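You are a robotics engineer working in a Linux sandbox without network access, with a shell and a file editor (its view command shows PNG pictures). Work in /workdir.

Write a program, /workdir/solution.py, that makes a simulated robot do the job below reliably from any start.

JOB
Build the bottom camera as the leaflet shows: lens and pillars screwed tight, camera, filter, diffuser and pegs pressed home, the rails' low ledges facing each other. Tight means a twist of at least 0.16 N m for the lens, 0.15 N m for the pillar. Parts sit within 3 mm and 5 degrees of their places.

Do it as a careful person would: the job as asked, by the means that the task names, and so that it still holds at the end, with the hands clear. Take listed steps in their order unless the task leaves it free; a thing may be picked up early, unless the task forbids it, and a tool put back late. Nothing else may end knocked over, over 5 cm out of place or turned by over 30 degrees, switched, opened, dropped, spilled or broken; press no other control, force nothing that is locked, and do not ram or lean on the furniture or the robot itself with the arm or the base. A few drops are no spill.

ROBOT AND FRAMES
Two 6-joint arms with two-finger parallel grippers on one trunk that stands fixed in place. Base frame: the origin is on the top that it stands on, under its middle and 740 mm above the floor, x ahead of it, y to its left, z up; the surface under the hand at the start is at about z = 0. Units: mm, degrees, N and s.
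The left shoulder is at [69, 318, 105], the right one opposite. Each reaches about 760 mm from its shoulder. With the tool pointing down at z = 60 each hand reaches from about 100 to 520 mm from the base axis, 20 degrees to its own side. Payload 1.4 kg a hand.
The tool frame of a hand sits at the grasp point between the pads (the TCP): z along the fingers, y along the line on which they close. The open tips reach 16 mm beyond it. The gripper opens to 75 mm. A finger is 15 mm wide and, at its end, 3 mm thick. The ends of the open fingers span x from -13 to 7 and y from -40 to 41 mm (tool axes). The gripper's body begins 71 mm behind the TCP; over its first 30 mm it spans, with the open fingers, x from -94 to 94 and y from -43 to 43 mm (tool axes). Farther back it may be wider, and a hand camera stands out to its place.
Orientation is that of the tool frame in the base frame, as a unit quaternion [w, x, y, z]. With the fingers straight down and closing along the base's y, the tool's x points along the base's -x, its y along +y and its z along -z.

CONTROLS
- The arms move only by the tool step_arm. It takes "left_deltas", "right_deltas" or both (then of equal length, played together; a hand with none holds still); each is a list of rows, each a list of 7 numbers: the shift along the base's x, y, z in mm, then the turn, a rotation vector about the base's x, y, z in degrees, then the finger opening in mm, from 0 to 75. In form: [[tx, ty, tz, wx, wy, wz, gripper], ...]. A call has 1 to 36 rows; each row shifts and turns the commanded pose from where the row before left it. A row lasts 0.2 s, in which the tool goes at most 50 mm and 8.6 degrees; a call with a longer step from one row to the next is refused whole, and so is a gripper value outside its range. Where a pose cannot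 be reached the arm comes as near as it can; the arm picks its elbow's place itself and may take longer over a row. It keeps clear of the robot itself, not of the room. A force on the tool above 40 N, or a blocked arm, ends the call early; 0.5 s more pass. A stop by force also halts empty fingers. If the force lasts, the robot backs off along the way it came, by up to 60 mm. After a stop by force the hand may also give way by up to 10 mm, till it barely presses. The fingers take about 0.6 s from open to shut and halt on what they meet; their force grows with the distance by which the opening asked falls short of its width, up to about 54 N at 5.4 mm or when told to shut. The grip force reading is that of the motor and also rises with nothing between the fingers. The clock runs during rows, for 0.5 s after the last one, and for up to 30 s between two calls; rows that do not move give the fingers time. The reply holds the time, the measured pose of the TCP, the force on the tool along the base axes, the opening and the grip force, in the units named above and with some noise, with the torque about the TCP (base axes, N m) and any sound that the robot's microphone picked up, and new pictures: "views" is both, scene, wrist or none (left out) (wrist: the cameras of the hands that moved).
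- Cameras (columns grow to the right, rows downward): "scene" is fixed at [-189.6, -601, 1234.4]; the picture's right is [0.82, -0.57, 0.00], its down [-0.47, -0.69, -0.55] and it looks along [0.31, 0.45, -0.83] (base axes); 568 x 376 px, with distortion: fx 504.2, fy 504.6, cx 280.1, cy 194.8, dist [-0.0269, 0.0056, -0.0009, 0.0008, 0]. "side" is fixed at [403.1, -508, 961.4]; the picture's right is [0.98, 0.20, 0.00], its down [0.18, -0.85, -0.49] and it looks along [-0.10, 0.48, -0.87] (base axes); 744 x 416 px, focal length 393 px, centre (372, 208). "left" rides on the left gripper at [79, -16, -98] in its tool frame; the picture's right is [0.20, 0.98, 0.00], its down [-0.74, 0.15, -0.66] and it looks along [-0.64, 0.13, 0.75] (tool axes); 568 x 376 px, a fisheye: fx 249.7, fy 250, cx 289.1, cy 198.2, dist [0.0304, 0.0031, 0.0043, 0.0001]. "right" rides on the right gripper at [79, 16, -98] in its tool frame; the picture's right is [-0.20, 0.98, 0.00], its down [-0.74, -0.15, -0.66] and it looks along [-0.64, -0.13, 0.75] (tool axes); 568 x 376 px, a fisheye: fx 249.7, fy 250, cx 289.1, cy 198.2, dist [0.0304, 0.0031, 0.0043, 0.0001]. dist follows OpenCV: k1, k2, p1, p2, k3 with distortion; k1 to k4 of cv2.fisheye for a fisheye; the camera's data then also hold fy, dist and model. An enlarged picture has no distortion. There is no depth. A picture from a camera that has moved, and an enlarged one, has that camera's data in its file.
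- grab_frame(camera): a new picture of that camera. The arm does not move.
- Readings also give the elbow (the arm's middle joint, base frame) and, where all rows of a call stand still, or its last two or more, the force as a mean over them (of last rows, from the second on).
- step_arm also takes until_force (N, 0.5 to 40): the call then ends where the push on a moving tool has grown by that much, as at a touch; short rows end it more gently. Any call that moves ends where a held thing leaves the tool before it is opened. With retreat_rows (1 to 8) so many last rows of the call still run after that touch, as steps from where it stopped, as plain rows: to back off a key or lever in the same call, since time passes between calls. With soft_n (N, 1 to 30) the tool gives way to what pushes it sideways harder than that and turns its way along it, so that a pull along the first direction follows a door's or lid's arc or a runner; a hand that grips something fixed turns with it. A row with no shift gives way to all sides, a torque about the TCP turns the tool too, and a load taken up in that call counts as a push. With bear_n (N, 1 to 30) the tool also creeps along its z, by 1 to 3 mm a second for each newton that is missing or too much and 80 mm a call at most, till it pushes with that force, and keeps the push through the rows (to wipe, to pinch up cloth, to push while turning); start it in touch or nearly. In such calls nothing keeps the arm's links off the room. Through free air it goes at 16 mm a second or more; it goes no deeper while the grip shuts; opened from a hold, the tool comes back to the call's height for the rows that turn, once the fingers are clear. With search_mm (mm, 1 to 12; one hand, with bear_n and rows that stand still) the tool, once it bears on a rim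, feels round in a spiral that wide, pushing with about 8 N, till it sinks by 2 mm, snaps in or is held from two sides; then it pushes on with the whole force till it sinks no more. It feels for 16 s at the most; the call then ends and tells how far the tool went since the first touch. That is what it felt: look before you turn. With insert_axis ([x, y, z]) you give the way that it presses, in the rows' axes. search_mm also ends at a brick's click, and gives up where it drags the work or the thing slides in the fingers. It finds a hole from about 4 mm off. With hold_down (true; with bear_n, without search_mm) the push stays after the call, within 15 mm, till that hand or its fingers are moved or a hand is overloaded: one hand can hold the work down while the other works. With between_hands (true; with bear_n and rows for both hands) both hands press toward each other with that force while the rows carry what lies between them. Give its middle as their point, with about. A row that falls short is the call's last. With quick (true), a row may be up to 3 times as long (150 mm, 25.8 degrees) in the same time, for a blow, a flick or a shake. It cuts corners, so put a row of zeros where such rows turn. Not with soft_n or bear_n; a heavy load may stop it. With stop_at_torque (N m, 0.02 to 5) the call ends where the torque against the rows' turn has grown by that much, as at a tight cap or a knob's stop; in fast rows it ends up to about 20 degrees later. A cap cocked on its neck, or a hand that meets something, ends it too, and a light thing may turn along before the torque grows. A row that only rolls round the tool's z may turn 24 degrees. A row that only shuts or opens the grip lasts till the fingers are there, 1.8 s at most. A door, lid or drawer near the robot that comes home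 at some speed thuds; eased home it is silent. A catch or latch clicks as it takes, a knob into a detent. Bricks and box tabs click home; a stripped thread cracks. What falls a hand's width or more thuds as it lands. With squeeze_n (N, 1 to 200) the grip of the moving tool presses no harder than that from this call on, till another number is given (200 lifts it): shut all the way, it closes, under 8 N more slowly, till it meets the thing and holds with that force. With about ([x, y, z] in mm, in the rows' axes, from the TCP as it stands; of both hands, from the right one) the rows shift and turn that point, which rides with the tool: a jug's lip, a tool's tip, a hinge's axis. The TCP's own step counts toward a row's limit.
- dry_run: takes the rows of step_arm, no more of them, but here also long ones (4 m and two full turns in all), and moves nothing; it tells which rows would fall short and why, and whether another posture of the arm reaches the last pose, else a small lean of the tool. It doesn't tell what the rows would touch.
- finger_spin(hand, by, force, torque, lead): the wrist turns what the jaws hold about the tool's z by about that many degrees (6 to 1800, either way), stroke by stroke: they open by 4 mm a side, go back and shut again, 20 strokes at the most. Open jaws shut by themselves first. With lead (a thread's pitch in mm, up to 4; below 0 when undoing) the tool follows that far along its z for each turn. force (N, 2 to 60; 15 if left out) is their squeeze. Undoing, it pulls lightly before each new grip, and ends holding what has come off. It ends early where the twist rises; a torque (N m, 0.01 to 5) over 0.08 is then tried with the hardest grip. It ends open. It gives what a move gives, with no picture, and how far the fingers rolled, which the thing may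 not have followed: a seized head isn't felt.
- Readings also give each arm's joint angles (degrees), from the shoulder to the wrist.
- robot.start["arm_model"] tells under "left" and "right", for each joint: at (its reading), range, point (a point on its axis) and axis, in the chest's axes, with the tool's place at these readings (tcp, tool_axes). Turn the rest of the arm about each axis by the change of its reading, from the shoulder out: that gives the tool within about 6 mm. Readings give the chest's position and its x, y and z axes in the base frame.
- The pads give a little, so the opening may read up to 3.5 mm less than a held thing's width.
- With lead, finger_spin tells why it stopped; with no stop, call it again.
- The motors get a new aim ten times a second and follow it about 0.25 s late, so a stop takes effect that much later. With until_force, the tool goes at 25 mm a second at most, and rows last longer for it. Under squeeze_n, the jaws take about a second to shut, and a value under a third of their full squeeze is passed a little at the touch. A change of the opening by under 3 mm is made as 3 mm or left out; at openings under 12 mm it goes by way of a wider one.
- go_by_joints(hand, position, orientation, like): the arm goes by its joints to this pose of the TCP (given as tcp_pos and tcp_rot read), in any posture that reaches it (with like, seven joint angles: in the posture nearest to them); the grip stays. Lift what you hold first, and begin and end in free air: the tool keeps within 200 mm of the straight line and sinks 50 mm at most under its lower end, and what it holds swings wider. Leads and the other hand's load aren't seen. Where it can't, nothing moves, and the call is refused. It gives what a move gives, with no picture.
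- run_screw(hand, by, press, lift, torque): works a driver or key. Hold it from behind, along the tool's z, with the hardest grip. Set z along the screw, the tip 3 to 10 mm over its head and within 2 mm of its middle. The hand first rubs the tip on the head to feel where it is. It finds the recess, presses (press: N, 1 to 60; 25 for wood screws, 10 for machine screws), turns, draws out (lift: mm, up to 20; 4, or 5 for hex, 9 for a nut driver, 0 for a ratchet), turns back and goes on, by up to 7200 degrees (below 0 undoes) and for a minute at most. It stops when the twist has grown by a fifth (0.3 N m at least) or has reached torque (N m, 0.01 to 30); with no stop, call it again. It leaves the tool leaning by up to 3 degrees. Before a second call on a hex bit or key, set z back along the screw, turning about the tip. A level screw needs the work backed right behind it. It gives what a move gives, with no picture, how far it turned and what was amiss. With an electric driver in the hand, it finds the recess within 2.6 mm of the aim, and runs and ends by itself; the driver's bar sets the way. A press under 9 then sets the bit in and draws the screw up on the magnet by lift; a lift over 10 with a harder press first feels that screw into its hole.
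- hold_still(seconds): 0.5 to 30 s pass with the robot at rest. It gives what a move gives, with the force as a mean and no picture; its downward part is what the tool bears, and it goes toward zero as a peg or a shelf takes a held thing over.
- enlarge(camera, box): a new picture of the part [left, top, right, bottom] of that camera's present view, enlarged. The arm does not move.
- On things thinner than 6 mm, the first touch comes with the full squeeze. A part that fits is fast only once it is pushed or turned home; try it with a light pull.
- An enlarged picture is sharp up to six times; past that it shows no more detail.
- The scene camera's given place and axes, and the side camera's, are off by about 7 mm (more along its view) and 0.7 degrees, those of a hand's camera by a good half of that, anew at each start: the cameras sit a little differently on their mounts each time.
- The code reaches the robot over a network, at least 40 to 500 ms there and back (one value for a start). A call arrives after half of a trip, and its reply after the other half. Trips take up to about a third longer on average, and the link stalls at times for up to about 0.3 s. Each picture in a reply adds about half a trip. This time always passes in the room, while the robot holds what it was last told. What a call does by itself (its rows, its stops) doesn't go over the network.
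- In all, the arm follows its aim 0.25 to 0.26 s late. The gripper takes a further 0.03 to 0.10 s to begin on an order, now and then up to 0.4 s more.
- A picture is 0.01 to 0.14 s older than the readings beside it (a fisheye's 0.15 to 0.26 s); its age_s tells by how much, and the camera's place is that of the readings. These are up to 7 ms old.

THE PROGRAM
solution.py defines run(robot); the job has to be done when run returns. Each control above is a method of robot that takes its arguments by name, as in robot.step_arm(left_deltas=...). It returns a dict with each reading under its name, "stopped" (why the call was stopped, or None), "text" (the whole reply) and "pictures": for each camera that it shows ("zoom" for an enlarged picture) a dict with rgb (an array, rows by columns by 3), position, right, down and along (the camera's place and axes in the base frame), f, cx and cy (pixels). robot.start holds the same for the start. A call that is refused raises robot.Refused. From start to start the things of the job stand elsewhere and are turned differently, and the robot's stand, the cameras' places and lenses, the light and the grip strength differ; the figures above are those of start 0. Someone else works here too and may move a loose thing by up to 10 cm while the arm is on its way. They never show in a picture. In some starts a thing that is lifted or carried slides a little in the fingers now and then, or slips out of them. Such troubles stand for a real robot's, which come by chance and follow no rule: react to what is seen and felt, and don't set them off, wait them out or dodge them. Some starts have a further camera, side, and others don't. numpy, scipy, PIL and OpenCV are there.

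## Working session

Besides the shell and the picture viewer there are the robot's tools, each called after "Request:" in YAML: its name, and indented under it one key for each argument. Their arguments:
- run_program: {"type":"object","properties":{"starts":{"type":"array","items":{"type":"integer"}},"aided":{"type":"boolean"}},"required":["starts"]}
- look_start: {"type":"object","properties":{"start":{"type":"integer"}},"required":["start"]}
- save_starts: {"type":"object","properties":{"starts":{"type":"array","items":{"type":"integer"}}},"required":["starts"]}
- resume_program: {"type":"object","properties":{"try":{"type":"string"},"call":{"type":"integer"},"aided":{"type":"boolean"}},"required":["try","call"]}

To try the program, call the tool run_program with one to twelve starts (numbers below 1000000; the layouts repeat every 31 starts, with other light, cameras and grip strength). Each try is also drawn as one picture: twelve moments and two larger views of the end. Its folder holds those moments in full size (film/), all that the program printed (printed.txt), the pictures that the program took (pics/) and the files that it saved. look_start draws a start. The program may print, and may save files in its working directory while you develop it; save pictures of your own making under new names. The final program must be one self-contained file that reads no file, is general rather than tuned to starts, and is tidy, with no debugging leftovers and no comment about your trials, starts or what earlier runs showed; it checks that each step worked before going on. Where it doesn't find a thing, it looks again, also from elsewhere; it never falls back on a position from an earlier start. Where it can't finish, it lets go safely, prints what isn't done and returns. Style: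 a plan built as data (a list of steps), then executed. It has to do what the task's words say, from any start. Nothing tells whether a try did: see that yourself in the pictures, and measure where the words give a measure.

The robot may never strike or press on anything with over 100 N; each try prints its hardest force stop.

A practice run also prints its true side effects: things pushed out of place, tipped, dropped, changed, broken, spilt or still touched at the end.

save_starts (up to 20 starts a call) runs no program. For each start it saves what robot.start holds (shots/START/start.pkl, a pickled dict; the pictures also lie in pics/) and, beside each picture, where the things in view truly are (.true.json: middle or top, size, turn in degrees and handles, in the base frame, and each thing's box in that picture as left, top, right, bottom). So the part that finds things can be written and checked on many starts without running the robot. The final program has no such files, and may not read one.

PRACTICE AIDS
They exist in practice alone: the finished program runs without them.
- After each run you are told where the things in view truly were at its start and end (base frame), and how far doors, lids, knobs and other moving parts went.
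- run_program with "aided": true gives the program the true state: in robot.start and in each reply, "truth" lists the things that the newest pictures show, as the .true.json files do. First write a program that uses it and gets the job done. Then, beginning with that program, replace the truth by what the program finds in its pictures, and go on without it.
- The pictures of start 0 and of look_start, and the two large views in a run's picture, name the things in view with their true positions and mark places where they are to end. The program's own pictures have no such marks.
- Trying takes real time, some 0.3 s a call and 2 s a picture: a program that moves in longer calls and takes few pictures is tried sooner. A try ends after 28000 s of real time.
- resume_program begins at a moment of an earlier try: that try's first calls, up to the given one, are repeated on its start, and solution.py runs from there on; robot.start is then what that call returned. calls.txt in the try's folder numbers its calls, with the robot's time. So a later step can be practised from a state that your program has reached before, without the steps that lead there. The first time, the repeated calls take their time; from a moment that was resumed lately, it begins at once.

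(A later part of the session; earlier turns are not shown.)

```bash
cd /workdir/dev; cat src/1_geo.py src/4_arm.py
```

```text
"""Builds the bottom camera with two arms, guided by the cameras on their hands.

One Kalman filter holds the errors of both arms and the pose of every part; it is fed by fitting
the edges of part models to pictures. A planner picks hand, grasp and path, and sets a part down
on the way where it has to be turned or passed to the other hand. PLAN lists the steps.
Units are mm, degrees, N and s; poses are 4x4 matrices in the robot's base frame.
"""
import itertools
import re
from contextlib import contextmanager, suppress
from dataclasses import dataclass

import cv2
import numpy as np
from numpy.linalg import inv, norm
from scipy.spatial.transform import Rotation

EX, EY, EZ = np.eye(3)
CORNERS = [(1, 1), (1, -1), (-1, -1), (-1, 1)]
RANDOM = np.random.default_rng(0)


class Trouble(Exception):
    """An action did not have the effect that it should have had."""


# ---------------------------------------------------------------- rigid motions

def pose(shift=(0, 0, 0), turn=(0, 0, 0)):
    """Pose(s) from a shift and a rotation vector."""
    shift, turn = np.broadcast_arrays(np.asarray(shift, float), np.asarray(turn, float))
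    T = np.zeros(shift.shape[:-1] + (4, 4))
    R = Rotation.from_rotvec(turn.reshape(-1, 3).copy(), degrees=True).as_matrix()
    T[..., :3, :3], T[..., :3, 3], T[..., 3, 3] = R.reshape(shift.shape + (3,)), shift, 1
    return T


def turned(axis, angle):
    return pose(turn=np.multiply.outer(angle, axis))


def raised(T, height):
    return pose(np.multiply.outer(height, EZ)) @ T


def motion(d):
    return pose(d[..., :3], d[..., 3:])


def twist(T):
    """The inverse of motion()."""
    return np.r_[T[:3, 3], Rotation.from_matrix(T[:3, :3]).as_rotvec(degrees=True)]


def difference(A, B):
    """Shift and turn, in the outer axes, that lead from B to A."""
    return np.r_[A[:3, 3] - B[:3, 3], twist(A @ inv(B))[3:]]


def nudged(T, d):
    """The inverse of difference()."""
    return pose(T[:3, 3] + d[..., :3], d[..., 3:]) @ pose(-T[:3, 3]) @ T


def apply(T, points):
    if T.ndim == 2:
        return points @ T[:3, :3].T + T[:3, 3]
    return points @ T[:, :3, :3].transpose(0, 2, 1) + T[:, None, :3, 3]


def adjoint(T):
    """Maps a small motion of frame T to the same motion of the outer frame."""
    A = np.zeros((6, 6))
    A[:3, :3] = A[3:, 3:] = T[:3, :3]
    A[:3, 3:] = np.radians(np.cross(T[:3, 3], T[:3, :3].T).T)
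    return A


def from_axes(origin, *axes):
    T = pose(origin)
    T[:3, :3] = Rotation.from_matrix(np.transpose(axes)).as_matrix()
    return T


def lean(T):
    """Angle between a pose's z axis and the outer z axis."""
    return np.degrees(np.arccos(np.clip(T[..., 2, 2], -1, 1)))


def unit(v):
    return v / (norm(v, axis=-1, keepdims=True) + 1e-12)


# ---------------------------------------------------------------- arms

class Linkage:
    """Closed-form kinematics of one arm as its motors read it.

    Its six angles are: heading, upper arm's elevation, elbow, wrist pitch, wrist side tilt, roll."""

    # Points of the hand, in the tool frame, that the robot keeps off the arm's own foot and upper link.
    HAND = np.array([(x, side * y, z) for side in (-1, 1) for x, y, z in (
        (-85, 48, -59), (-44, 48, -59), (-4, 48, -59), (-5, 36, 10), (-40, 30, -35), (81, 19, -119), (67, 19, -144))])

    def __init__(self, model, chest):
        joints = [i for i, axis in enumerate(model["axis"]) if any(axis)]
        points = np.array(model["point"])[joints] + chest
        axes = unit(np.array(model["axis"])[joints])
        tool = from_axes(np.add(model["tcp"], chest), *model["tool_axes"])
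        reach = np.linalg.lstsq(np.c_[axes[4], -axes[5]], points[5] - points[4], rcond=None)[0][0]
        wrist = points[4] + reach * axes[4]
        self.foot, self.wrist = points[0] * (1, 1, 0), apply(inv(tool), wrist)
        self.shoulder = np.array([norm((points[1] - points[0])[:2]), points[1, 2]])
        self.lengths = norm(np.diff([*points[1:4], wrist], axis=0), axis=1)
        jogged = pose(points) @ pose(turn=axes) @ pose(-points) @ tool
        signs = np.sign(np.diag(self.angles(jogged) - self.angles(tool)))
        travel = np.array(model["range"])[joints].T - np.array(model["at"])[joints]
        self.low, self.high = np.sort(self.angles(tool) + signs * travel, axis=0)

    def angles(self, T):
        """Inverse kinematics; NaN beyond the arm's length."""
        upper, fore, last = self.lengths
        R = T[..., :3, :3]
        x, y, z = np.moveaxis(T[..., :3, 3] + R @ self.wrist - self.foot, -1, 0)
        heading = np.arctan2(y, x)
        cos, sin = np.cos(heading)[..., None], np.sin(heading)[..., None]
        out, across = cos * R[..., 0, :] + sin * R[..., 1, :], cos * R[..., 1, :] - sin * R[..., 0, :]
        pitch = np.arctan2(out[..., 2], -R[..., 2, 2])
        ahead = np.hypot(x, y) - last * np.sin(pitch) - self.shoulder[0]
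        above = z + last * np.cos(pitch) - self.shoulder[1]
        span, slope = np.hypot(ahead, above), np.arctan2(above, ahead)
        with np.errstate(invalid="ignore"):
            a = slope + np.arccos((upper ** 2 + span ** 2 - fore ** 2) / (2 * upper * span))
            b = slope - np.arccos((fore ** 2 + span ** 2 - upper ** 2) / (2 * fore * span))
        side, roll = np.arcsin(across[..., 2].clip(-1, 1)), np.arctan2(across[..., 0], across[..., 1])
        return np.degrees(np.stack([heading, a, b - a, pitch - b, side, roll], -1))

    def joints(self, angles):
        """Places of shoulder, elbow, wrist pitch joint and wrist."""
        heading = np.radians(angles[..., :1])
        slopes = np.radians(np.cumsum(angles[..., 1:4], -1) - (0, 0, 90))
        ahead, above = (start + np.cumsum(np.insert(self.lengths * f(slopes), 0, 0, -1), -1)
                        for start, f in zip(self.shoulder, (np.cos, np.sin)))
        return self.foot + np.stack([ahead * np.cos(heading), ahead * np.sin(heading), above], -1)

    def tool(self, angles):
        """Forward kinematics."""
        T = turned(EZ, angles[..., 0]) @ turned(EY, -angles[..., 1:4].sum(-1)) \
            @ turned(EX, angles[..., 4]) @ turned(EY, 180) @ turned(EZ, angles[..., 5])
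        T[..., :3, 3] = self.joints(angles)[..., 3, :] - T[..., :3, :3] @ self.wrist
        return T

    def within(self, angles):
        return angles.clip(self.low + 1.5, self.high - 1.5)

    def own_gap(self, angles):
        """How far the hand stays from the arm itself, and the wrist from over the foot."""
        hand, joints = apply(self.tool(angles), self.HAND), self.joints(angles)
        from_shoulder, upper = hand - joints[:, :1], unit(joints[:, 1:2] - joints[:, :1])
        along = (from_shoulder * upper).sum(-1, keepdims=True).clip(0, self.lengths[0])
        to_upper = norm(from_shoulder - along * upper, axis=-1) - 68
        to_foot = norm((np.abs(hand - self.foot) - (31, 100, 51)).clip(0), axis=-1) - 23
        ahead = ((joints[:, 3] - self.foot) * turned(EZ, angles[:, 0])[:, :3, 0]).sum(1)
        return np.minimum(np.minimum(to_upper, to_foot).min(1), (ahead - 80) / 3)

    def slack(self, angles):
        """Degrees left to the nearest joint limit or a stretched elbow, or the own gap if that is less."""
        room = np.minimum(np.minimum(angles - self.low, self.high - angles).min(-1), -angles[..., 2] - 20)
        room = np.array(np.nan_to_num(room, nan=-99))
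        possible = room > -10
        if possible.any():
            room[possible] = np.minimum(room[possible], self.own_gap(angles[possible]))
        return room


class Arm:
    """One arm with its hand and camera. Poses are true ones; angles are those of the motors."""

    DEAD_BAND = np.array([0.4, 0.8, 0.8, 0.7, 0.6, 0.6])     # what friction holds a joint back by
    STIFFNESS = np.array([80, 80, 80, 10, 10, 10])           # N m a radian
    LOCAL_ERROR = np.array([0.8, 0.8, 0.8, 0.25, 0.25, 0.25])
    FULL_SQUEEZE = 200

    def __init__(self, robot, side, state):
        self.robot, self.side, self.state = robot, side, state
        self.linkage = Linkage(robot.start["arm_model"][side], robot.start["chest position"])
        self.reply, self.held, self.grasp, self.grip, self.heard = robot.start, None, None, 75.0, []
        self.aim = self.read_pose()
        self.angles = self.linkage.angles(self.aim)
        self.lead, self.sag = np.zeros((2, 6))
        self.lens = View(robot.start["pictures"][side])
        self.read_camera = inv(self.aim) @ self.lens.read_pose
        self.mount = Unknown(state, pose(self.linkage.foot), (12, 9, 6, 1, 1, 1.5))
        self.offsets = Unknown(state, np.zeros(6), (0.1, 1.5, 1.5, 4, 3, 3))
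        self.local = Unknown(state, np.eye(4), self.LOCAL_ERROR)
        self.camera_place = Unknown(state, self.read_camera, (8, 5, 8, 0.5, 0.5, 0.5), self)

    # The model

    def reading(self, name):
        return np.array(self.reply[f"{self.side}_{name}"])

    def read_pose(self):
        w, x, y, z = self.reading("tcp_rot")
        return pose(self.reading("tcp_pos"), Rotation.from_quat([x, y, z, w]).as_rotvec(degrees=True))

    def placing(self):
        return self.mount.value @ pose(-self.linkage.foot)

    def tool(self, angles):
        return self.placing() @ self.linkage.tool(angles + self.offsets.value) @ self.local.value

    def solve(self, T):
        return self.linkage.angles(inv(self.placing()) @ T @ inv(self.local.value)) - self.offsets.value

    @property
    def pose(self):
        return self.tool(self.angles)

    def jacobian(self):
        J, T = self.mount.jacobian(), self.pose
        jogs = inv(T) @ self.tool(self.angles + 0.01 * np.eye(6))
        J[:, self.offsets.index] = adjoint(T) @ np.array([twist(jog) for jog in jogs]).T / 0.01
        J[:, self.local.index] = adjoint(T)
        return J

    def moved_to(self, read_pose):
        """Takes a new reading; what the model misses locally fades with the way gone."""
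        angles = self.linkage.angles(read_pose)
        way = norm(angles - self.angles)
        keep = np.exp(-way / 40 - 0.06 * min(way, 1))
        self.local.value = motion(keep * twist(self.local.value))
        self.local.loosen(self.LOCAL_ERROR * np.sqrt(1 - keep ** 2), keep)
        self.angles = angles

    def limbs(self, angles):
        """Centres and radii of balls along the links."""
        joints = self.linkage.joints(angles + self.offsets.value)
        blend = np.array([np.interp(np.r_[0.6:2:0.2, 2, 2.5], range(4), row) for row in np.eye(4)]).T
        return apply(self.placing(), blend @ joints), np.full(len(blend), 42.0)

    def gaps(self, angles, obstacles, opening, load=None):
        """Least gaps of the fingers (with the balls of a load), and of the rest of the arm."""
        T, fingers = self.tool(angles), Fingers(opening).balls()
        camera = apply(self.camera_place.value, np.array([(-8, 0, -11), (8, 0, -11)]))
        body = np.vstack([Fingers.BODY, np.c_[camera, (18, 18)]])
        near = obstacles.gaps(apply(T, fingers[:, :3]), fingers[:, 3], floor=-1)
        if load is not None:
            near = np.minimum(near, obstacles.gaps(apply(T, load[:, :3]), load[:, 3]))
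        places = apply(T, body[:, :3])
        far = obstacles.gaps(places, body[:, 3], floor=np.where(obstacles.bench.is_bare(places), 0, 14))
        return near, np.minimum(far, obstacles.gaps(*self.limbs(angles)))

    # Motion

    def call(self, control, **arguments):
        self.reply = getattr(self.robot, control)(**arguments)
        for line in self.reply["text"].splitlines():
            self.heard += re.findall(r"snap|pop|crack|thud", line) if line.startswith("heard") else []
        self.moved_to(self.read_pose())
        return self.reply

    def send(self, aims, **options):
        """Plays one row for each aim; if the call is cut short, tells why."""
        for first in range(0, len(aims), 36):
            rows = []
            for aim in aims[first:first + 36]:
                rows.append([*map(float, difference(aim, self.aim)), float(self.grip)])
                self.aim = aim
            reply = self.call("step_arm", **{f"{self.side}_deltas": rows}, **options)
            if reply["stopped"] or "out of reach" in reply["text"]:
                self.aim = self.read_pose()
                return reply["stopped"] or "out of reach"
        return None

    def give(self, angles, force):
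        """How far the joints give under a downward force on what the hand holds."""
        point = apply(self.held.value, self.held.shape.bounds()[0]) if self.held else 14 * EZ
        heights = apply(self.tool(angles + 0.01 * np.eye(7, 6)), point[None])[:, 0, 2]
        return -force * (heights[:6] - heights[6]) / 0.01 * np.degrees(1) ** 2 / 1000 / self.STIFFNESS

    def follow(self, way, speed=30, rest=2, push=0, gently=False):
        """Takes the joints through postures, by at most speed mm a row, pushing down with a force.

        The aim leads each joint by what friction, the load and the push take of it; gently, the
        lead of a joint that turns round changes by and by."""
        aims, start = [], self.linkage.angles(self.aim)
        push -= self.held.kind.weight if self.held else 0
        for before, posture in zip([self.angles, *way], way):
            step = posture - before
            self.lead = np.where(np.abs(step) > 0.12, np.sign(step) * self.DEAD_BAND, self.lead)
            if gently:
                self.lead = np.clip(step / 0.25, -1, 1) * self.DEAD_BAND
            end = self.linkage.within(posture + self.lead + self.sag + self.give(posture, push))
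            fine = self.linkage.tool(np.linspace(start, end, 9))
            steps = np.array([difference(b, a) for a, b in zip(fine, fine[1:])])
            rows = 8 * max(norm(steps[:, :3], axis=1).max() / speed, norm(steps[:, 3:], axis=1).max() / 8)
            rows = int(max(rows, np.abs(end - start).max() / 10)) + 1
            aims += list(self.linkage.tool(np.linspace(start, end, rows + 1)[1:]))
            start = end
        if reason := self.send(aims + aims[-1:] * rest):
            raise Trouble("the arm was stopped: " + reason)

    def glide(self, T, speed=12, **options):
        """Moves the tool along a straight line."""
        d = difference(T, self.pose)
        count = int(max(norm(d[:3]) / 12, norm(d[3:]) / 6)) + 1
        way = self.solve(nudged(self.pose, np.outer(np.arange(1, count + 1) / count, d)))
        if self.linkage.slack(way).min() < -2:
            raise Trouble("a straight move is out of reach")
        self.follow(way, speed, **options)

    def come_down(self, target, point, rise):
        """Comes down on a pose, and learns by how much the joints miss it.

        Friction makes small moves jump, so all joints first back off, rocking round a point."""
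        goal, pivot = self.solve(target), pose(point)
        rocks = np.c_[np.tile(rise * EZ, (8, 1)), list(itertools.product((-3, 3), repeat=3))]
        backs = self.solve(nudged(target @ pivot, rocks) @ inv(pivot))
        rising = np.nan_to_num(self.solve(raised(target, rise)) - goal)
        play = np.nan_to_num(np.abs(backs - goal) / self.DEAD_BAND).min(1)
        against = ((backs - goal) * rising * (np.abs(rising) > 0.1) < 0).sum(1)
        out = backs[np.argmax(play - against + self.linkage.slack(backs).clip(None, 2))]
        if min(self.linkage.slack(goal), self.linkage.slack(out)) < -1:
            raise Trouble("the place is out of reach")
        self.follow([out, out, (out + goal) / 2, goal], 6)
        self.sag += (goal - self.angles) * (0.5 if self.sag.any() else 0.8)
        if np.abs(self.sag).max() > 2:
            self.renew_aim()

    def renew_aim(self):
        """Sets the robot's aim to where the hand is; for free air, when the aim is in doubt."""
        self.aim = self.linkage.tool(self.linkage.within(self.angles))
        self.lead, self.sag = np.zeros((2, 6))
        x, y, z, w = map(float, Rotation.from_matrix(self.aim[:3, :3]).as_quat())
        self.call("go_by_joints", hand=self.side, position=self.aim[:3, 3].tolist(), orientation=[w, x, y, z])

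    def set_grip(self, opening, squeeze=FULL_SQUEEZE):
        self.grip = min(opening, 75)
        self.send([self.aim] * 3, squeeze_n=squeeze)
        return float(self.reading("grip_width"))

    def picture(self, points=None):
        """The camera's whole view, or an enlarged part of it round the given points."""
        if points is None:
            view = View(self.robot.grab_frame(camera=self.side)["pictures"][self.side])
        else:
            uv = self.lens.pixels(apply(inv(self.camera_place.pose), points))
            half = np.clip(np.ptp(uv, axis=0).max() / 2 + 12, 60, 180)
            middle = np.clip((uv.min(0) + uv.max(0)) / 2, half, self.lens.size - half)
            box = [*map(float, middle - half), *map(float, middle + half)]
            view = View(self.robot.enlarge(camera=self.side, box=box)["pictures"]["zoom"])
        self.moved_to(view.read_pose @ inv(self.read_camera))
        return view
```

```bash
cd /workdir/dev; cat src/5_parts.py src/8_hand.py
```

```text
# ---------------------------------------------------------------- parts

@dataclass(eq=False)
class Grasp:
    tool: np.ndarray    # the tool's pose in the part's frame
    width: float
    cost: float
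    mounts: bool        # whether the part can be mounted while held so


def grasps(centre, width, tilts, depth=6, yaws=(0,), mount_tilt=30, cost=0):
    """Grasps that close on centre, depth beyond the TCP, leaning about the closing line."""
    return [Grasp(pose(centre) @ turned(EZ, yaw) @ turned(EY, 180 - tilt) @ pose((0, 0, -depth)),
                  width, cost + min(abs(tilt), abs(abs(tilt) - 90)) / 30, abs(tilt) <= mount_tilt)
            for yaw in yaws for tilt in tilts]


def skews(height, *angles):
    """Poses that lean both ways about a part's x axis, which is across the closing line."""
    return tuple(pose(height * EZ) @ turned(EX, angle) @ pose(-height * EZ)
                 for angle in (0, *angles, *np.negative(angles)))


def lying(radius):
    return pose((0, 0, radius), (0, 90, 0))


@dataclass(eq=False)
class Kind:
    name: str
    shape: Shape
    colour: tuple = ()  # least and greatest tints, see Scan
    symmetry: int = 2   # how many turns about z leave it the same; ROUND for any
    weight: float = 0
    grasps: list = ()
    rests: list = (pose(),)     # how it can lie on the table; the first is how it is laid out
    top: tuple = ()     # height of the face that the fingertips press on, and their opening
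    skews: tuple = skews(0)     # how far off it may lie for the closing fingers to put it straight
    marks: object = None        # points that show its colour, if not all of it does
    knurl: tuple = ()           # radius and heights of a knurled stretch that tells its ends apart
    detail: float = 3.3         # by how much, at the least, edges differ that tell its ends apart

    @property
    def turns(self):
        return turned(EZ, np.arange(self.symmetry) * 360 / self.symmetry)

    def resembles(self, other):
        lows, highs = zip(self.colour, other.colour)
        return (np.max(lows, 0) < np.min(highs, 0)).all()

    def probes(self, rest):
        """The middle of a thing at rest, and from there points that show its colour and points round it."""
        middle = apply(rest, self.shape.centroid())
        body = apply(rest, self.shape.scatter()) - middle
        around = body * (1 + (32, 32, 0) / np.ptp(body, axis=0))
        beside = ~self.shape.hides(apply(inv(rest), 1e5 * EZ), apply(inv(rest), around + middle), 3)
        return middle, body[:64] if self.marks is None else self.marks - middle, around[beside][:64]

    def either_way(self, T):
        """A pose and, where that is easily taken for it, the same turned end for end or crosswise."""
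        middle = pose(apply(T, self.shape.centroid()))
        other = middle @ turned(EZ, 90 if self.symmetry == 2 else 180) @ inv(middle) @ T
        return [T, other] if self.symmetry <= 2 or 45 < lean(T) < 135 else [T]


BARE = (-0.6, -0.035, -0.035), (0.3, 0.03, 0.03)
GREY = (-0.45, 0.03, 0.01), (1, 0.15, 0.15)
WHITE = (0.25, 0.03, -0.04), (1, 0.2, 0.15)
BLACK = (-3, -0.05, -0.05), (-0.65, 0.15, 0.15)
BLUE = (-3, -1, 0.22), (1, 0, 1.5)
RED = (-2, 0.3, -0.2), (1, 2, 0.15)
ORANGE = (-2, 0.25, -1.5), (1, 0.8, -0.08)
YELLOW = (-0.7, 0.12, -2), (1, 0.38, -0.5)
BRASS = (-2, 0.08, -0.9), (1, 0.34, -0.17)

ROUND = 24
UPRIGHT_TILTS = (0, 10, -10, 20, -20, 30, -30)
ANY_TILTS = UPRIGHT_TILTS + tuple(s * t for t in (40, 48, 55, 62, 75, 90, 105, 120) for s in (1, -1))
PEG_PLACES = [(x, 0, 6) for x in (-75, -25, 25, 75)]

BASE = Kind("base", base_shape(), GREY)
HOLDER = Kind("peg holder", holder_shape(), BLACK)
FULL_HOLDER = Kind("peg holder", holder_shape(PEG_PLACES), BRASS,
                   marks=np.vstack(apply(pose(PEG_PLACES), peg_shape().scatter()[:12])))
CAMERA = Kind("camera", camera_shape(), BLUE, 4, 1.5, grasps((0, 0, 24), 44, ANY_TILTS),
              [pose(), lying(22)], top=(45, 27))
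LENS = Kind("lens", lens_shape(), BLACK, ROUND, 1, grasps((0, 0, 29), 34, ANY_TILTS, 7)
            + grasps((0, 0, 33), 34, (-44, -48), 9), [lying(17), pose()], top=(48, 23), skews=skews(29, 15, 30))
FILTER = Kind("filter", filter_shape(), ORANGE, ROUND, 0.2, grasps((0, 0, 7), 38, UPRIGHT_TILTS, 11), top=(12, 30))
PILLAR = Kind("pillar", pillar_shape(), GREY, ROUND, 1,
              grasps((0, 0, 66), 26, UPRIGHT_TILTS, 4) + grasps((0, 0, 54), 26, ANY_TILTS[7:], 9, mount_tilt=0),
              [lying(13), pose()], skews=skews(54, 15, 30), knurl=(13, 59, 75))
PLATE = Kind("plate", plate_shape(), BLACK, 2, 2, grasps((0, 0, 12), 50, UPRIGHT_TILTS + (38,), 11, range(0, 180, 15)),
             [pose(12 * EZ), pose()])
LIGHT = Kind("ring light", light_shape(), RED, ROUND, 1.5, grasps((0, 36, 21), 20, UPRIGHT_TILTS, 8, (0, 180))
             + grasps((0, 35, 24), 22, (38, 44, 50), 11, (0, 180)))
DIFFUSER = Kind("diffuser", diffuser_shape(), WHITE, ROUND, 0.5,
                grasps((0, 33.7, 13), 25, UPRIGHT_TILTS + (38, 43, 47), 12, (0, 180)), top=(16, 60))
PEG = Kind("peg", peg_shape(), BRASS, ROUND, 0.6, grasps((0, 0, 42), 14, UPRIGHT_TILTS + (40, -40), 6, mount_tilt=40)
           + grasps((0, 0, 42), 14, ANY_TILTS[9:], 12, mount_tilt=75, cost=1),
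           [lying(7), pose()], top=(58, 8), skews=skews(42, 15, 30), detail=0.5)
RAIL = Kind("rail", rail_shape(), YELLOW, 1, 0.5,
            [grasp for x in (0, -42, 42) for z, tilts in ((7, UPRIGHT_TILTS), (10.5, (38,)))
             for grasp in grasps((x, 0, z), 14, tilts, 11, (0, 180), mount_tilt=40, cost=abs(x) / 25)],
            skews=skews(3, 5, 10))


def resting(shift, turn):
    """Standard deviations for a thing that lies flat."""
    return shift, shift, 0.15, 0.15, 0.15, turn


def loosely(kind):
    """Standard deviations for a thing that has only been seen as a patch of colour."""
    return (5, 5, 4, 3, 3, 5) if kind is PLATE else resting(10 if kind is FULL_HOLDER else 5, 7)


class Part(Unknown):
    """A thing whose pose is tracked: on the table, in a hand, or on the base."""

    def __init__(self, state, kind, T, sigma, parent=None):
        self.kind = kind
        super().__init__(state, T, sigma, parent)

    @property
    def shape(self):
        return self.kind.shape

    def spread(self, sigma):
        """In a hand the part turns about the pads, elsewhere about its middle."""
        pivot = 8 * EZ if isinstance(self.parent, Arm) else apply(self.value, self.shape.bounds()[0])
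        root = adjoint(pose(pivot - self.value[:3, 3])) * sigma
        return root @ root.T

    def play(self):
        """By how much the part may move unseen, in steps: in a hand, on the assembly, or on the table."""
        if isinstance(self.parent, Arm):
            return [(4, 0.4, 4, 1.5, 9, 4), (7, 2, 7, 12, 20, 12)]
        return [(1.5, 1.5, 3, 2.5, 2.5, 3) if self.parent else resting(7, 9)]

    @property
    def middle(self):
        return apply(self.pose, self.shape.bounds()[0])

    def outline(self):
        return apply(self.pose, self.shape.corners())


# ---------------------------------------------------------------- handling

def see(cell, arm, part, support=None):
    """Looks at a part, which has to show, and at its seat on a support, which may be hidden."""
    if arm.held and arm.reading("grip_width") < arm.grasp.width - 6:
        raise Trouble(f"the {arm.held.kind.name} has slipped out of the hand")
    if not part.parent and lean(part.pose) > 45:
        part.loosen(resting(0.8, 0.8))
    if not (cell.look(arm, part, support) or cell.look(arm, part, support)):
        raise Trouble(f"the {part.kind.name} is not where it was")
    if arm.held is part:
        slid = norm(twist(pose(-8 * EZ) @ part.value @ arm.grasp.tool @ pose(8 * EZ)))
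        if slid > 9:
            arm.grasp = Grasp(inv(part.value), arm.grasp.width, slid / 8, arm.grasp.mounts)
            raise Trouble(f"the {part.kind.name} has slid in the fingers")


def home_in(cell, arm, target, point, watched, tolerance, rise=8, tries=8):
    """Comes down and looks until a point of the tool is at the pose that target() gives."""
    for attempt in range(tries + 1):
        miss = norm(difference(arm.pose @ pose(point), target() @ pose(point)) * (1, 1, 0.5, 0.3, 0.3, 0.2))
        cell.robot.p('      miss', difference(arm.pose @ pose(point), target() @ pose(point)), 'sag', arm.sag)
        if miss < tolerance * (1 + 0.08 * attempt):
            return
        if attempt < tries:
            arm.come_down(target(), point, rise)
            see(cell, arm, *watched)
    if miss > tolerance + 4:
        raise Trouble("the hand doesn't get to where it is sent")


def approach(cell, arm, part, grasp, turn):
    """Brings the open hand round a part."""
    arm.grasp, tool = grasp, turn @ grasp.tool
    cell.make_room(arm)
    arm.set_grip(opening_for(grasp, turn))
    cell.travel(arm, arm.linkage.within(arm.solve(clear_of(part.pose @ tool))))
    see(cell, arm, part)
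    home_in(cell, arm, lambda: clear_of(part.pose @ tool, 0.7), 8 * EZ, [part], 3, rise=4, tries=3)
    home_in(cell, arm, lambda: raised(part.pose @ tool, 0.5), 8 * EZ, [part], 1.5, rise=6, tries=4)


def shut(arm, part, grasp, squeeze=Arm.FULL_SQUEEZE):
    if not -5 < arm.set_grip(0, squeeze) - grasp.width < 5:
        raise Trouble(f"the {part.kind.name} is not between the fingers")


def pick(cell, arm, part, grasp):
    turn = easiest_turn(cell, arm, part, grasp, part.pose, part.kind.skews)
    approach(cell, arm, part, grasp, turn)
    shut(arm, part, grasp)
    offset = twist(inv(arm.pose) @ part.pose @ turn @ grasp.tool) * (1, 0, 1, 0, 1, 0)
    part.reset(motion(offset) @ inv(grasp.tool), (1, 0.5, 1, 0.7, 1, 1), arm)
    arm.held = part
    arm.glide(raised(arm.pose, LIFT))
    see(cell, arm, part)


def draw_back(arm):
    """Opens the hand and takes it off what it held, as far as it reaches."""
    arm.set_grip(arm.grasp.width + PLAY)
    arm.sag[:] = 0
    way = arm.solve(np.array([clear_of(arm.pose, share) for share in np.linspace(0, 1, 6)]))
    arm.follow([arm.angles, *way[arm.linkage.slack(way) > -1]], 12)


def set_down(cell, arm, T):
    """Rests the held part on the table."""
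    part = arm.held
    T = T @ easiest_turn(cell, arm, part, arm.grasp, T)

    def target(height):
        return raised(T, height) @ inv(part.value)

    cell.travel(arm, arm.solve(target(LIFT)))
    see(cell, arm, part)
    home_in(cell, arm, lambda: target(6), part.value[:3, 3], [part], 2, tries=3)
    arm.glide(target(-1), 4, push=part.kind.weight + 2)
    T[:2, 3] = part.pose[:2, 3]
    arm.held = None
    part.reset(T, resting(1.5, 2))
    draw_back(arm)
    see(cell, arm, part)


def fetch(cell, part, goal, leeway):
    """Gets a part into a hand that can mount it at goal, and returns that arm."""
    legs = route(cell, part, goal, leeway)
    cell.robot.p('ROUTE', part.kind.name, [(a.side, (part.kind.grasps + [g]).index(g), twist(T).round()) for a, g, T in legs], round(route.cost, 1))
    for arm, grasp, T in legs:
        if arm.held is not part:
            pick(cell, arm, part, grasp)
        if T is goal:
            return arm
        set_down(cell, arm, T)
```

```bash
cd /workdir/dev; cat src/6_world.py src/70_route.py
```

```text
# ---------------------------------------------------------------- the cell

MIRROR = {"left": np.ones(6), "right": np.array([-1, 1, 1, 1, -1, -1])}


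class Bench:
    """The table, with a map of where its bare top has been seen, and the leaflet on it.

    Its frame lies at the middle of the back edge, with x pointing into the wall behind it."""

    HALF = np.array([405, 650])
    GRID = np.moveaxis(np.mgrid[-600:1100:5, -1100:1100:5, 0:1], 0, -1)[:, :, 0].astype(float)

    def __init__(self):
        self.pose, self.bare = pose(750 * EX), np.zeros(self.GRID.shape[:2], bool)
        self.leaflet = None

    def is_on(self, points, T=None):
        return (np.abs(apply(inv(self.pose if T is None else T), points)[..., :2] + self.HALF * (1, 0))
                < self.HALF + 25).all(-1)

    def is_bare(self, points):
        cells = np.round((np.nan_to_num(points[..., :2]) - self.GRID[0, 0, :2]) / 5).astype(int)
        return self.bare[tuple(np.moveaxis(cells.clip(0, np.subtract(self.bare.shape, 1)), -1, 0))]

    def note(self, scan):
        near = norm(self.GRID - scan.camera[:3, 3], axis=-1) < 750
        self.bare |= (scan.sample(scan.mask(BARE), self.GRID) > 0.7) & near & self.is_on(self.GRID)

    def best_pose(self, low, high, score):
        """The flat pose with the highest score, from ranges of x, y and turn in the bench's frame."""
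        tried = RANDOM.uniform(low, high, (10000, 3))
        for width in (20, 8, 3, 0):
            poses = self.pose @ pose(tried * (1, 1, 0), tried * EZ)
            best = np.argsort(-score(poses))[:10]
            tried = (tried[best] + width * RANDOM.normal(size=(100, 1, 3)) * (1, 1, 0.15)).reshape(-1, 3)
        return poses[best[0]]

    def find_top(self, scan):
        """Places the table round all that a picture of the whole scene shows of its colour."""
        top = 2 * scan.mask(BARE) - scan.open
        seen = RANDOM.choice(self.GRID[scan.sample(top, self.GRID) > 0.5], 100)
        corners = np.array(CORNERS + CORNERS[:1]) * self.HALF
        rim = np.vstack([np.linspace(a, b, 20)[1:-1] for a, b in zip(corners, corners[1:])])
        inside, outside = (np.c_[rim * (1 + step / self.HALF) - self.HALF * (1, 0), 0 * rim[:, 0]] for step in (-20, 20))
        self.pose = self.best_pose((-550, -700, -70), (150, 700, 70), lambda poses: 3 * self.is_on(seen, poses).mean(1)
                                   + (scan.sample(top, apply(poses, inside)).clip(0)
                                      * scan.sample(-top, apply(poses, outside)).clip(0)).mean(1))

    def find_leaflet(self):
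        """Places the leaflet's lower edge by the gap that it leaves in the map."""
        front = [(0, y, 0) for y in range(-200, 201, 16)]
        rim = np.array(front + [(x, y, 0) for x in range(8, 100, 10) for y in (-211, 211)])
        outward = np.array([-EX] * len(front) + [-EY, EY] * 10)
        self.leaflet = self.best_pose((-290, -400, -20), (-110, 400, 20), lambda poses: sum(
            np.sign(step) * self.is_bare(apply(poses, rim + step * outward)).sum(1) for step in (-15, -5, 5, 15)))

    def things(self):
        """The wall and the leaflet; until that is seen, every place where it may stand."""
        foot, half = (self.pose @ pose(-250 * EX), 400) if self.leaflet is None else (self.leaflet, 216)
        return [(self.pose, Shape().solid((0, -2000, -2000), (2000, 2000, 2000))),
                (foot @ turned(EY, 28.5), Shape().solid((-8, -half, -80), (150, half, 315)))]


class Cell:
    """What is known of the arms and of the things round them, and how it is kept up to date."""

    def __init__(self, robot):
        self.robot, self.state, self.bench = robot, State(), Bench()
        self.arms = [Arm(robot, side, self.state) for side in ("left", "right")]
        self.parts = []
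        self.wary = True        # whether things may lie about that are not known

    def add(self, kind, T, sigma, parent=None):
        self.parts.append(Part(self.state, kind, T, sigma, parent))
        return self.parts[-1]

    def things(self, without=()):
        """Poses and shapes of what stands on the bench, but for the parts named."""
        column = Shape().solid((-60, -60, 0), (60, 60, 150), True).solid((-40, -100, 0), (40, 100, 20))
        mast = Shape().solid((-55, -55, 0), (55, 55, 130), True).solid((-200, -40, 130), (35, 40, 900))
        return self.bench.things() + [(pose(), mast)] + [(arm.mount.value, column) for arm in self.arms] + [
            (part.pose, part.shape) for part in self.parts
            if part not in without and not isinstance(part.parent, Arm)]

    def obstacles(self, arm, without=(), alone=False):
        """Everything that an arm must keep clear of; alone, as if the other arm made room."""
        posed = self.things(without)
        if self.wary:
            posed.append((pose(), Shape().solid((-2000, -2000, -2000), (2000, 2000, 80))))
        for other in self.arms:
            if other is not arm and not alone:
                hand = apply(other.pose, np.array([(0, 0, -20), (-44, 0, -75), (65, 0, -105), (-44, 0, -150)]))
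                for centre in np.vstack([other.limbs(other.angles)[0], hand]):
                    posed.append((pose(centre), Shape().solid((-55,) * 3, (55,) * 3, True)))
        return Obstacles(posed, self.bench)

    def hidden(self, arm, points, without=(), margin=-0.3):
        """Which points, in the camera's frame, the fingers or the known parts hide, but for those named."""
        camera, eye = arm.camera_place.pose, arm.camera_place.value
        hidden = Fingers(float(arm.reading("grip_width"))).hides(eye[:3, 3], apply(eye, points), margin + 1)
        rays = unit(points)
        for part in self.parts:
            T, (middle, size) = inv(part.pose) @ camera, part.shape.bounds()
            behind = ~hidden & (norm(np.cross(rays, apply(inv(T), middle)), axis=1) < size + margin)
            if part not in without and behind.any():
                hidden[behind] = part.shape.hides(T[:3, 3], apply(T, points[behind]), margin)
        return hidden

    def try_out(self, arm, view, kind, T, sigma, without=()):
        """Fits a thing that may lie at about T, learning nothing; gives quality, pose and fit."""
        with self.state.undone():
            part = Part(self.state, kind, T, sigma)
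            fit = self.observe(arm, view, part, lambda points: self.hidden(arm, points, without), 0)
            return fit.quality * min(1, fit.share + 0.4) if fit else 0, part.pose, fit

    def observe(self, arm, view, part, hidden=None, least_quality=0.38, play=()):
        """Fits a part in a picture and, if that is convincing, learns from it.

        Where the fit is doubtful, it tries whether the part has moved by about play."""
        expected, J, covariance = self.state.relative(arm.camera_place, part)
        centre = part.shape.bounds()[0]
        ray = inv(expected)[:3, 3] - centre
        noise = np.diag([0.12, 0.12, 0.12, 0.3, 0.3, 0.3]) ** 2
        noise[:3, :3] += np.outer(ray, ray) * 0.003 ** 2
        noise = adjoint(pose(centre)) @ noise @ adjoint(pose(centre)).T
        hidden = hidden or (lambda points: self.hidden(arm, points, [part]))
        fit = view.fit(part.shape, expected, covariance + noise, hidden)
        for sigma in play:
            if fit and (fit.quality < 0.55 or fit.surprise > 15):
                moved = J[:, part.index] @ part.spread(sigma) @ J[:, part.index].T
                other = view.fit(part.shape, expected, covariance + noise + moved, hidden)
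                if other and other.quality > max(0.45, fit.quality + 0.1 - 0.005 * fit.surprise):
                    part.loosen(sigma)
                    fit = other
        if fit is None or fit.quality < least_quality or fit.surprise > 40:
            return None
        self.state.update(J, fit.information, fit.pull, noise)
        return fit

    def observe_rest(self, arm, view, without):
        """Fits the few parts that show largest in a picture."""
        to_camera = inv(arm.camera_place.pose)
        rest = [part for part in self.parts
                if part not in (arm.held, *without) and view.shows(apply(to_camera, part.middle))]
        rest.sort(key=lambda part: norm(apply(to_camera, part.middle)) / part.shape.bounds()[1])
        for part in rest[:4]:
            self.observe(arm, view, part, least_quality=0.6)

    def look(self, arm, part, support=None):
        """Takes a close picture of a part, and of its seat on a support; tells how well the part fits."""
        outline = part.outline()
        view = arm.picture(np.vstack([outline, outline - 20 * EZ]) if support else outline)
        fit = self.observe(arm, view, part, play=part.play())
        if support:
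            self.observe(arm, view, support, least_quality=0.45)
        self.observe_rest(arm, view, (part, support))
        return fit.quality if fit else 0

    def calibrate_hand(self, arm):
        """Finds how the camera sits on the hand from the outline of its fingers."""
        for opening in (75, 40):
            shape = Fingers(arm.set_grip(opening))
            fingers = Part(self.state, Kind("fingers", shape), np.eye(4), np.zeros(6), arm)
            view = arm.picture(apply(arm.pose, np.array([(0, -55, -10), (0, 55, -10)])))
            self.observe(arm, view, fingers, lambda points: np.zeros(len(points), bool))

    # Paths

    def load(self, arm):
        """Balls, in the tool frame, that fill what the hand holds."""
        if arm.held:
            balls = arm.held.shape.balls()
            return np.c_[apply(arm.held.value, balls[:, :3]), balls[:, 3]]

    def vantage(self, arm, target, distance, anew=False):
        """A posture from which the arm's camera sees a point well; anew, from another side."""
        count = 1500
        camera = turned(EZ, RANDOM.uniform(-180, 180, count)) @ turned(EX, RANDOM.uniform(125, 180, count)) \
            @ turned(EZ, RANDOM.uniform(-180, 180, count))
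        camera = pose(target) @ camera @ pose(np.outer(RANDOM.uniform(0.85, 1.3, count), -distance * EZ)) \
            @ turned(EX, -20)
        postures = arm.solve(camera @ inv(arm.camera_place.value))
        good = (arm.linkage.slack(postures) > 5) & (np.abs(postures[:, 4]) < 60)
        postures, sights = postures[good], unit(camera[good, :3, 3] - target)
        if not len(postures):
            return None
        gaps = np.minimum(*arm.gaps(postures, self.obstacles(arm), 75, self.load(arm)))
        cost = norm(postures - arm.angles, axis=1) + 1e6 * (gaps < 25)
        if anew:
            cost += 600 * (sights @ unit(arm.camera_place.pose[:3, 3] - target) - 0.7).clip(0)
        return postures[cost.argmin()] if cost.min() < 1e6 else None

    def path(self, arm, goal):
        """Joint postures that lead an arm to a goal and keep clear of everything."""
        obstacles, start = self.obstacles(arm), arm.angles.copy()
        opening, load = float(arm.reading("grip_width")), self.load(arm)
        ends = np.array([start, goal])
        end_gaps = np.minimum(*arm.gaps(ends, obstacles, opening, load))
        end_places, slack = arm.tool(ends)[:, :3, 3], min(0, arm.linkage.slack(ends).min() - 1)

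        def free(a, b):
            way = np.linspace(a, b, int(np.abs(b - a) @ (1, 1, 0.8, 0.6, 0.6, 0.3) / 2.5) + 2)
            places = arm.tool(way)[:, :3, 3]
            from_ends = norm(places[:, None] - end_places, axis=2)
            needed = np.minimum(25, (end_gaps - 2 + 0.2 * from_ends).min(1))
            return arm.linkage.slack(way).min() > slack and (np.min(arm.gaps(way, obstacles, opening, load), 0) > needed).all()

        return connect(start, goal, free, arm.linkage)[1:]

    def travel(self, arm, goal):
        """Takes an arm to a joint posture."""
        if arm.linkage.slack(goal[None])[0] < -2:
            raise Trouble("a place is out of reach")
        for tolerance in (2, 3, 5):
            arm.sag[:] = 0
            arm.follow(np.repeat(self.path(arm, goal), 2, axis=0), 35, rest=1)
            if np.abs(arm.angles - goal).max() < tolerance:
                return
            self.robot.p('RENEW', arm.angles - goal)
            arm.renew_aim()
        raise Trouble("the arm doesn't get to where it is sent")

    def is_free(self, arm, posture):
        return np.min(arm.gaps(posture[None], self.obstacles(arm, alone=True), 75)) > 25

    def park(self, arm):
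        postures = [MIRROR[arm.side] * (heading, 110, -100, 30, 0, 0) for heading in range(60, 141, 20)]
        posture = next((each for each in postures if self.is_free(arm, each)), postures[-1])
        if np.abs(arm.angles - posture).max() > 5:
            self.travel(arm, posture)
        arm.grasp = arm.held and arm.grasp

    def make_room(self, arm):
        self.park(self.arms[1 - self.arms.index(arm)])

    def visit(self, point, anew=False, distance=230):
        """Takes the nearer arm that can to a good view of a point, and returns it."""
        for arm in sorted(self.arms, key=lambda arm: norm(arm.linkage.foot - point)):
            self.make_room(arm)
            for farther in (1, 1.3, 1.6):
                posture = self.vantage(arm, point, farther * distance, anew)
                if posture is not None:
                    self.travel(arm, posture)
                    return arm
        raise Trouble("a place is out of sight")


def connect(start, goal, free, linkage):
    """A short chain of postures from start to goal with free links; grows a tree from each end."""
    if free(start, goal):
        return [start, goal]
    trees = [[[start]], [[goal]]]
    for attempt in range(1500):
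        grown, other = trees[attempt % 2], trees[1 - attempt % 2]
        root = grown[RANDOM.integers(len(grown))]
        if attempt % 3:
            posture = root[-1] + RANDOM.uniform(0.3, 2) * RANDOM.normal((0, 8, 3, 0, 0, 0), (8, 8, 10, 14, 10, 14))
        else:
            posture = start + RANDOM.random(6) * (goal - start)
            posture[1:4] = RANDOM.normal(*(((100, -100, 45), 20), ((130, -85, 15), 7))[attempt // 6 % 2])
            root = min(grown, key=lambda chain: norm(chain[-1] - posture))
        if linkage.slack(posture) < 3 or abs(posture[4]) > 70 or not free(root[-1], posture):
            continue
        grown.append(root + [posture])
        for chain in sorted(other, key=lambda chain: norm(chain[-1] - posture))[:2]:
            if free(posture, chain[-1]):
                way = (grown[-1] + chain[::-1])[::-1 if attempt % 2 else 1]
                short = [way[0]]
                while len(way) > 1:
                    way = way[next(i for i in range(len(way) - 1, 0, -1) if i == 1 or free(way[0], way[i])):]
                    short.append(way[0])
                return short
    raise Trouble("no free path")


# ---------------------------------------------------------------- routes

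LIFT = 25       # how high a part is raised before it is carried off
PLAY = 13       # how much wider than a part the fingers open


def clear_of(T, share=1):
    """Where an open hand waits before it takes a grasp T, or a share of the way there."""
    return raised(T @ pose(-28 * share * EZ), 17 * share)


def opening_for(grasp, turn):
    return grasp.width + PLAY + lean(turn)


def hold_costs(arm, kind, grasps, T, obstacles, skew=pose()):
    """How awkward it is to hold a part at T, for each grasp and turn; infinite if impossible."""
    tools = T @ kind.turns @ skew @ np.array([grasp.tool for grasp in grasps])[:, None]
    angles = arm.solve(np.array([tools, clear_of(tools, 0.35), clear_of(tools), raised(tools, LIFT)]))
    slack = arm.linkage.slack(angles[[0, 3]]).min(0)
    costs = np.where(slack > 3, (15 - slack).clip(0) / 6 + (angles[0, ..., 4] / 45) ** 2, np.inf)
    costs += np.array([[grasp.cost] for grasp in grasps]) + 8 * np.abs(tools[..., 2, 1])
    costs += lean(skew) / 4 + (lean(skew) / 15) ** 3
    fit = np.isfinite(costs)
    if fit.any():
        gaps = arm.gaps(angles[:3, fit].reshape(-1, 6), obstacles, opening_for(grasps[0], skew))
        near, far = np.reshape(gaps, (2, 3, -1)).min(1)
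        room = np.minimum(near - 1, (far - 6) / 2)
        costs[fit] += np.where(room > 0, (5 - room).clip(0) / 3, np.inf)
    return costs


def easiest_turn(cell, arm, part, grasp, T, leeway=skews(0)):
    """Of the turns that leave a part at T looking the same, or nearly, the best one for a grasp."""
    obstacles = cell.obstacles(arm, [part], alone=True)
    costs = np.concatenate([hold_costs(arm, part.kind, [grasp], T, obstacles, skew)[0] for skew in leeway])
    if not np.isfinite(costs.min()):
        raise Trouble(f"the {part.kind.name} can't be held there")
    turns = np.vstack([part.kind.turns @ skew for skew in leeway])
    tools = T @ turns @ grasp.tool
    rolling = np.nan_to_num(np.abs(arm.solve(tools)[:, 5] - arm.angles[5]))
    sights = np.linspace(T[:3, 3] + 12 * EZ, (tools @ arm.camera_place.value)[:, :3, 3], 14, axis=1)[:, 1:-1]
    return turns[np.argmin(costs + rolling / 200 + 1.5 * (obstacles.gaps(sights, np.zeros(12)) < 2))]


def stopovers(cell, part, obstacles, count, also=()):
    """Random poses in which a part can rest on the free table."""
    rests, balls = [*part.kind.rests[part.kind is PLATE:], *also], part.shape.balls()
    places = pose(RANDOM.uniform((60, -520, 0), (500, 520, 0), (2000, 3))) \
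        @ turned(EZ, RANDOM.uniform(0, 360, 2000)) @ np.array(rests)[RANDOM.integers(len(rests), size=2000)]
    free = obstacles.gaps(apply(places, balls[:, :3]), balls[:, 3], floor=-99) > 22
    around = balls[RANDOM.integers(len(balls), size=100), :3] + RANDOM.uniform(-35, 35, (100, 3))
    free &= cell.bench.is_bare(apply(places, around)).mean(1) > 0.97
    return list(places[free][:count])


def route(cell, part, goal, leeway=skews(0)):
    """The cheapest legs (arm, grasp, pose) that bring a part to its goal."""
    obstacles = {arm: cell.obstacles(arm, [part], alone=True) for arm in cell.arms}
    grasps = [*part.kind.grasps, *(arm.grasp for arm in cell.arms if arm.held is part)]
    holds = list(itertools.product(cell.arms, grasps))

    def costs_at(T, skews=skews(0)):
        costs = [[hold_costs(arm, part.kind, grasps, T, obstacles[arm], skew) for skew in skews] for arm in cell.arms]
        return np.min(costs, (1, 3)).ravel()

    places, table = [], np.zeros((0, len(holds)))
    if isinstance(part.parent, Arm):
        first = np.array([0 if arm.held is part and arm.grasp is grasp else np.inf for arm, grasp in holds])
    else:
        first = costs_at(part.pose, part.kind.skews)
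    last = 2 * costs_at(goal, leeway) + [0 if grasp.mounts else np.inf for _, grasp in holds]
    for count, good_enough in ((0, 7), (40, 14), (80, 20), (160, np.inf)):
        more = stopovers(cell, part, obstacles[cell.arms[0]], count)
        places, table = places + more, np.vstack([table, *map(costs_at, more)])
        reached, legs = first.copy(), [[] for _ in holds]
        for _ in range(2 if places else 0):
            arrivals = reached + table
            departures = arrivals.min(1)[:, None] + table + 5
            before = list(legs)
            for hold in np.flatnonzero(departures.min(0) < reached):
                place = departures[:, hold].argmin()
                came_by = arrivals[place].argmin()
                reached[hold], legs[hold] = departures[place, hold], before[came_by] + [(*holds[came_by], places[place])]
        best = (reached + last).argmin()
        if (reached + last)[best] < good_enough:
            route.cost = (reached + last)[best]
            return legs[best] + [(*holds[best], goal)]
    raise Trouble(f"no way to bring the {part.kind.name} to its place")
```

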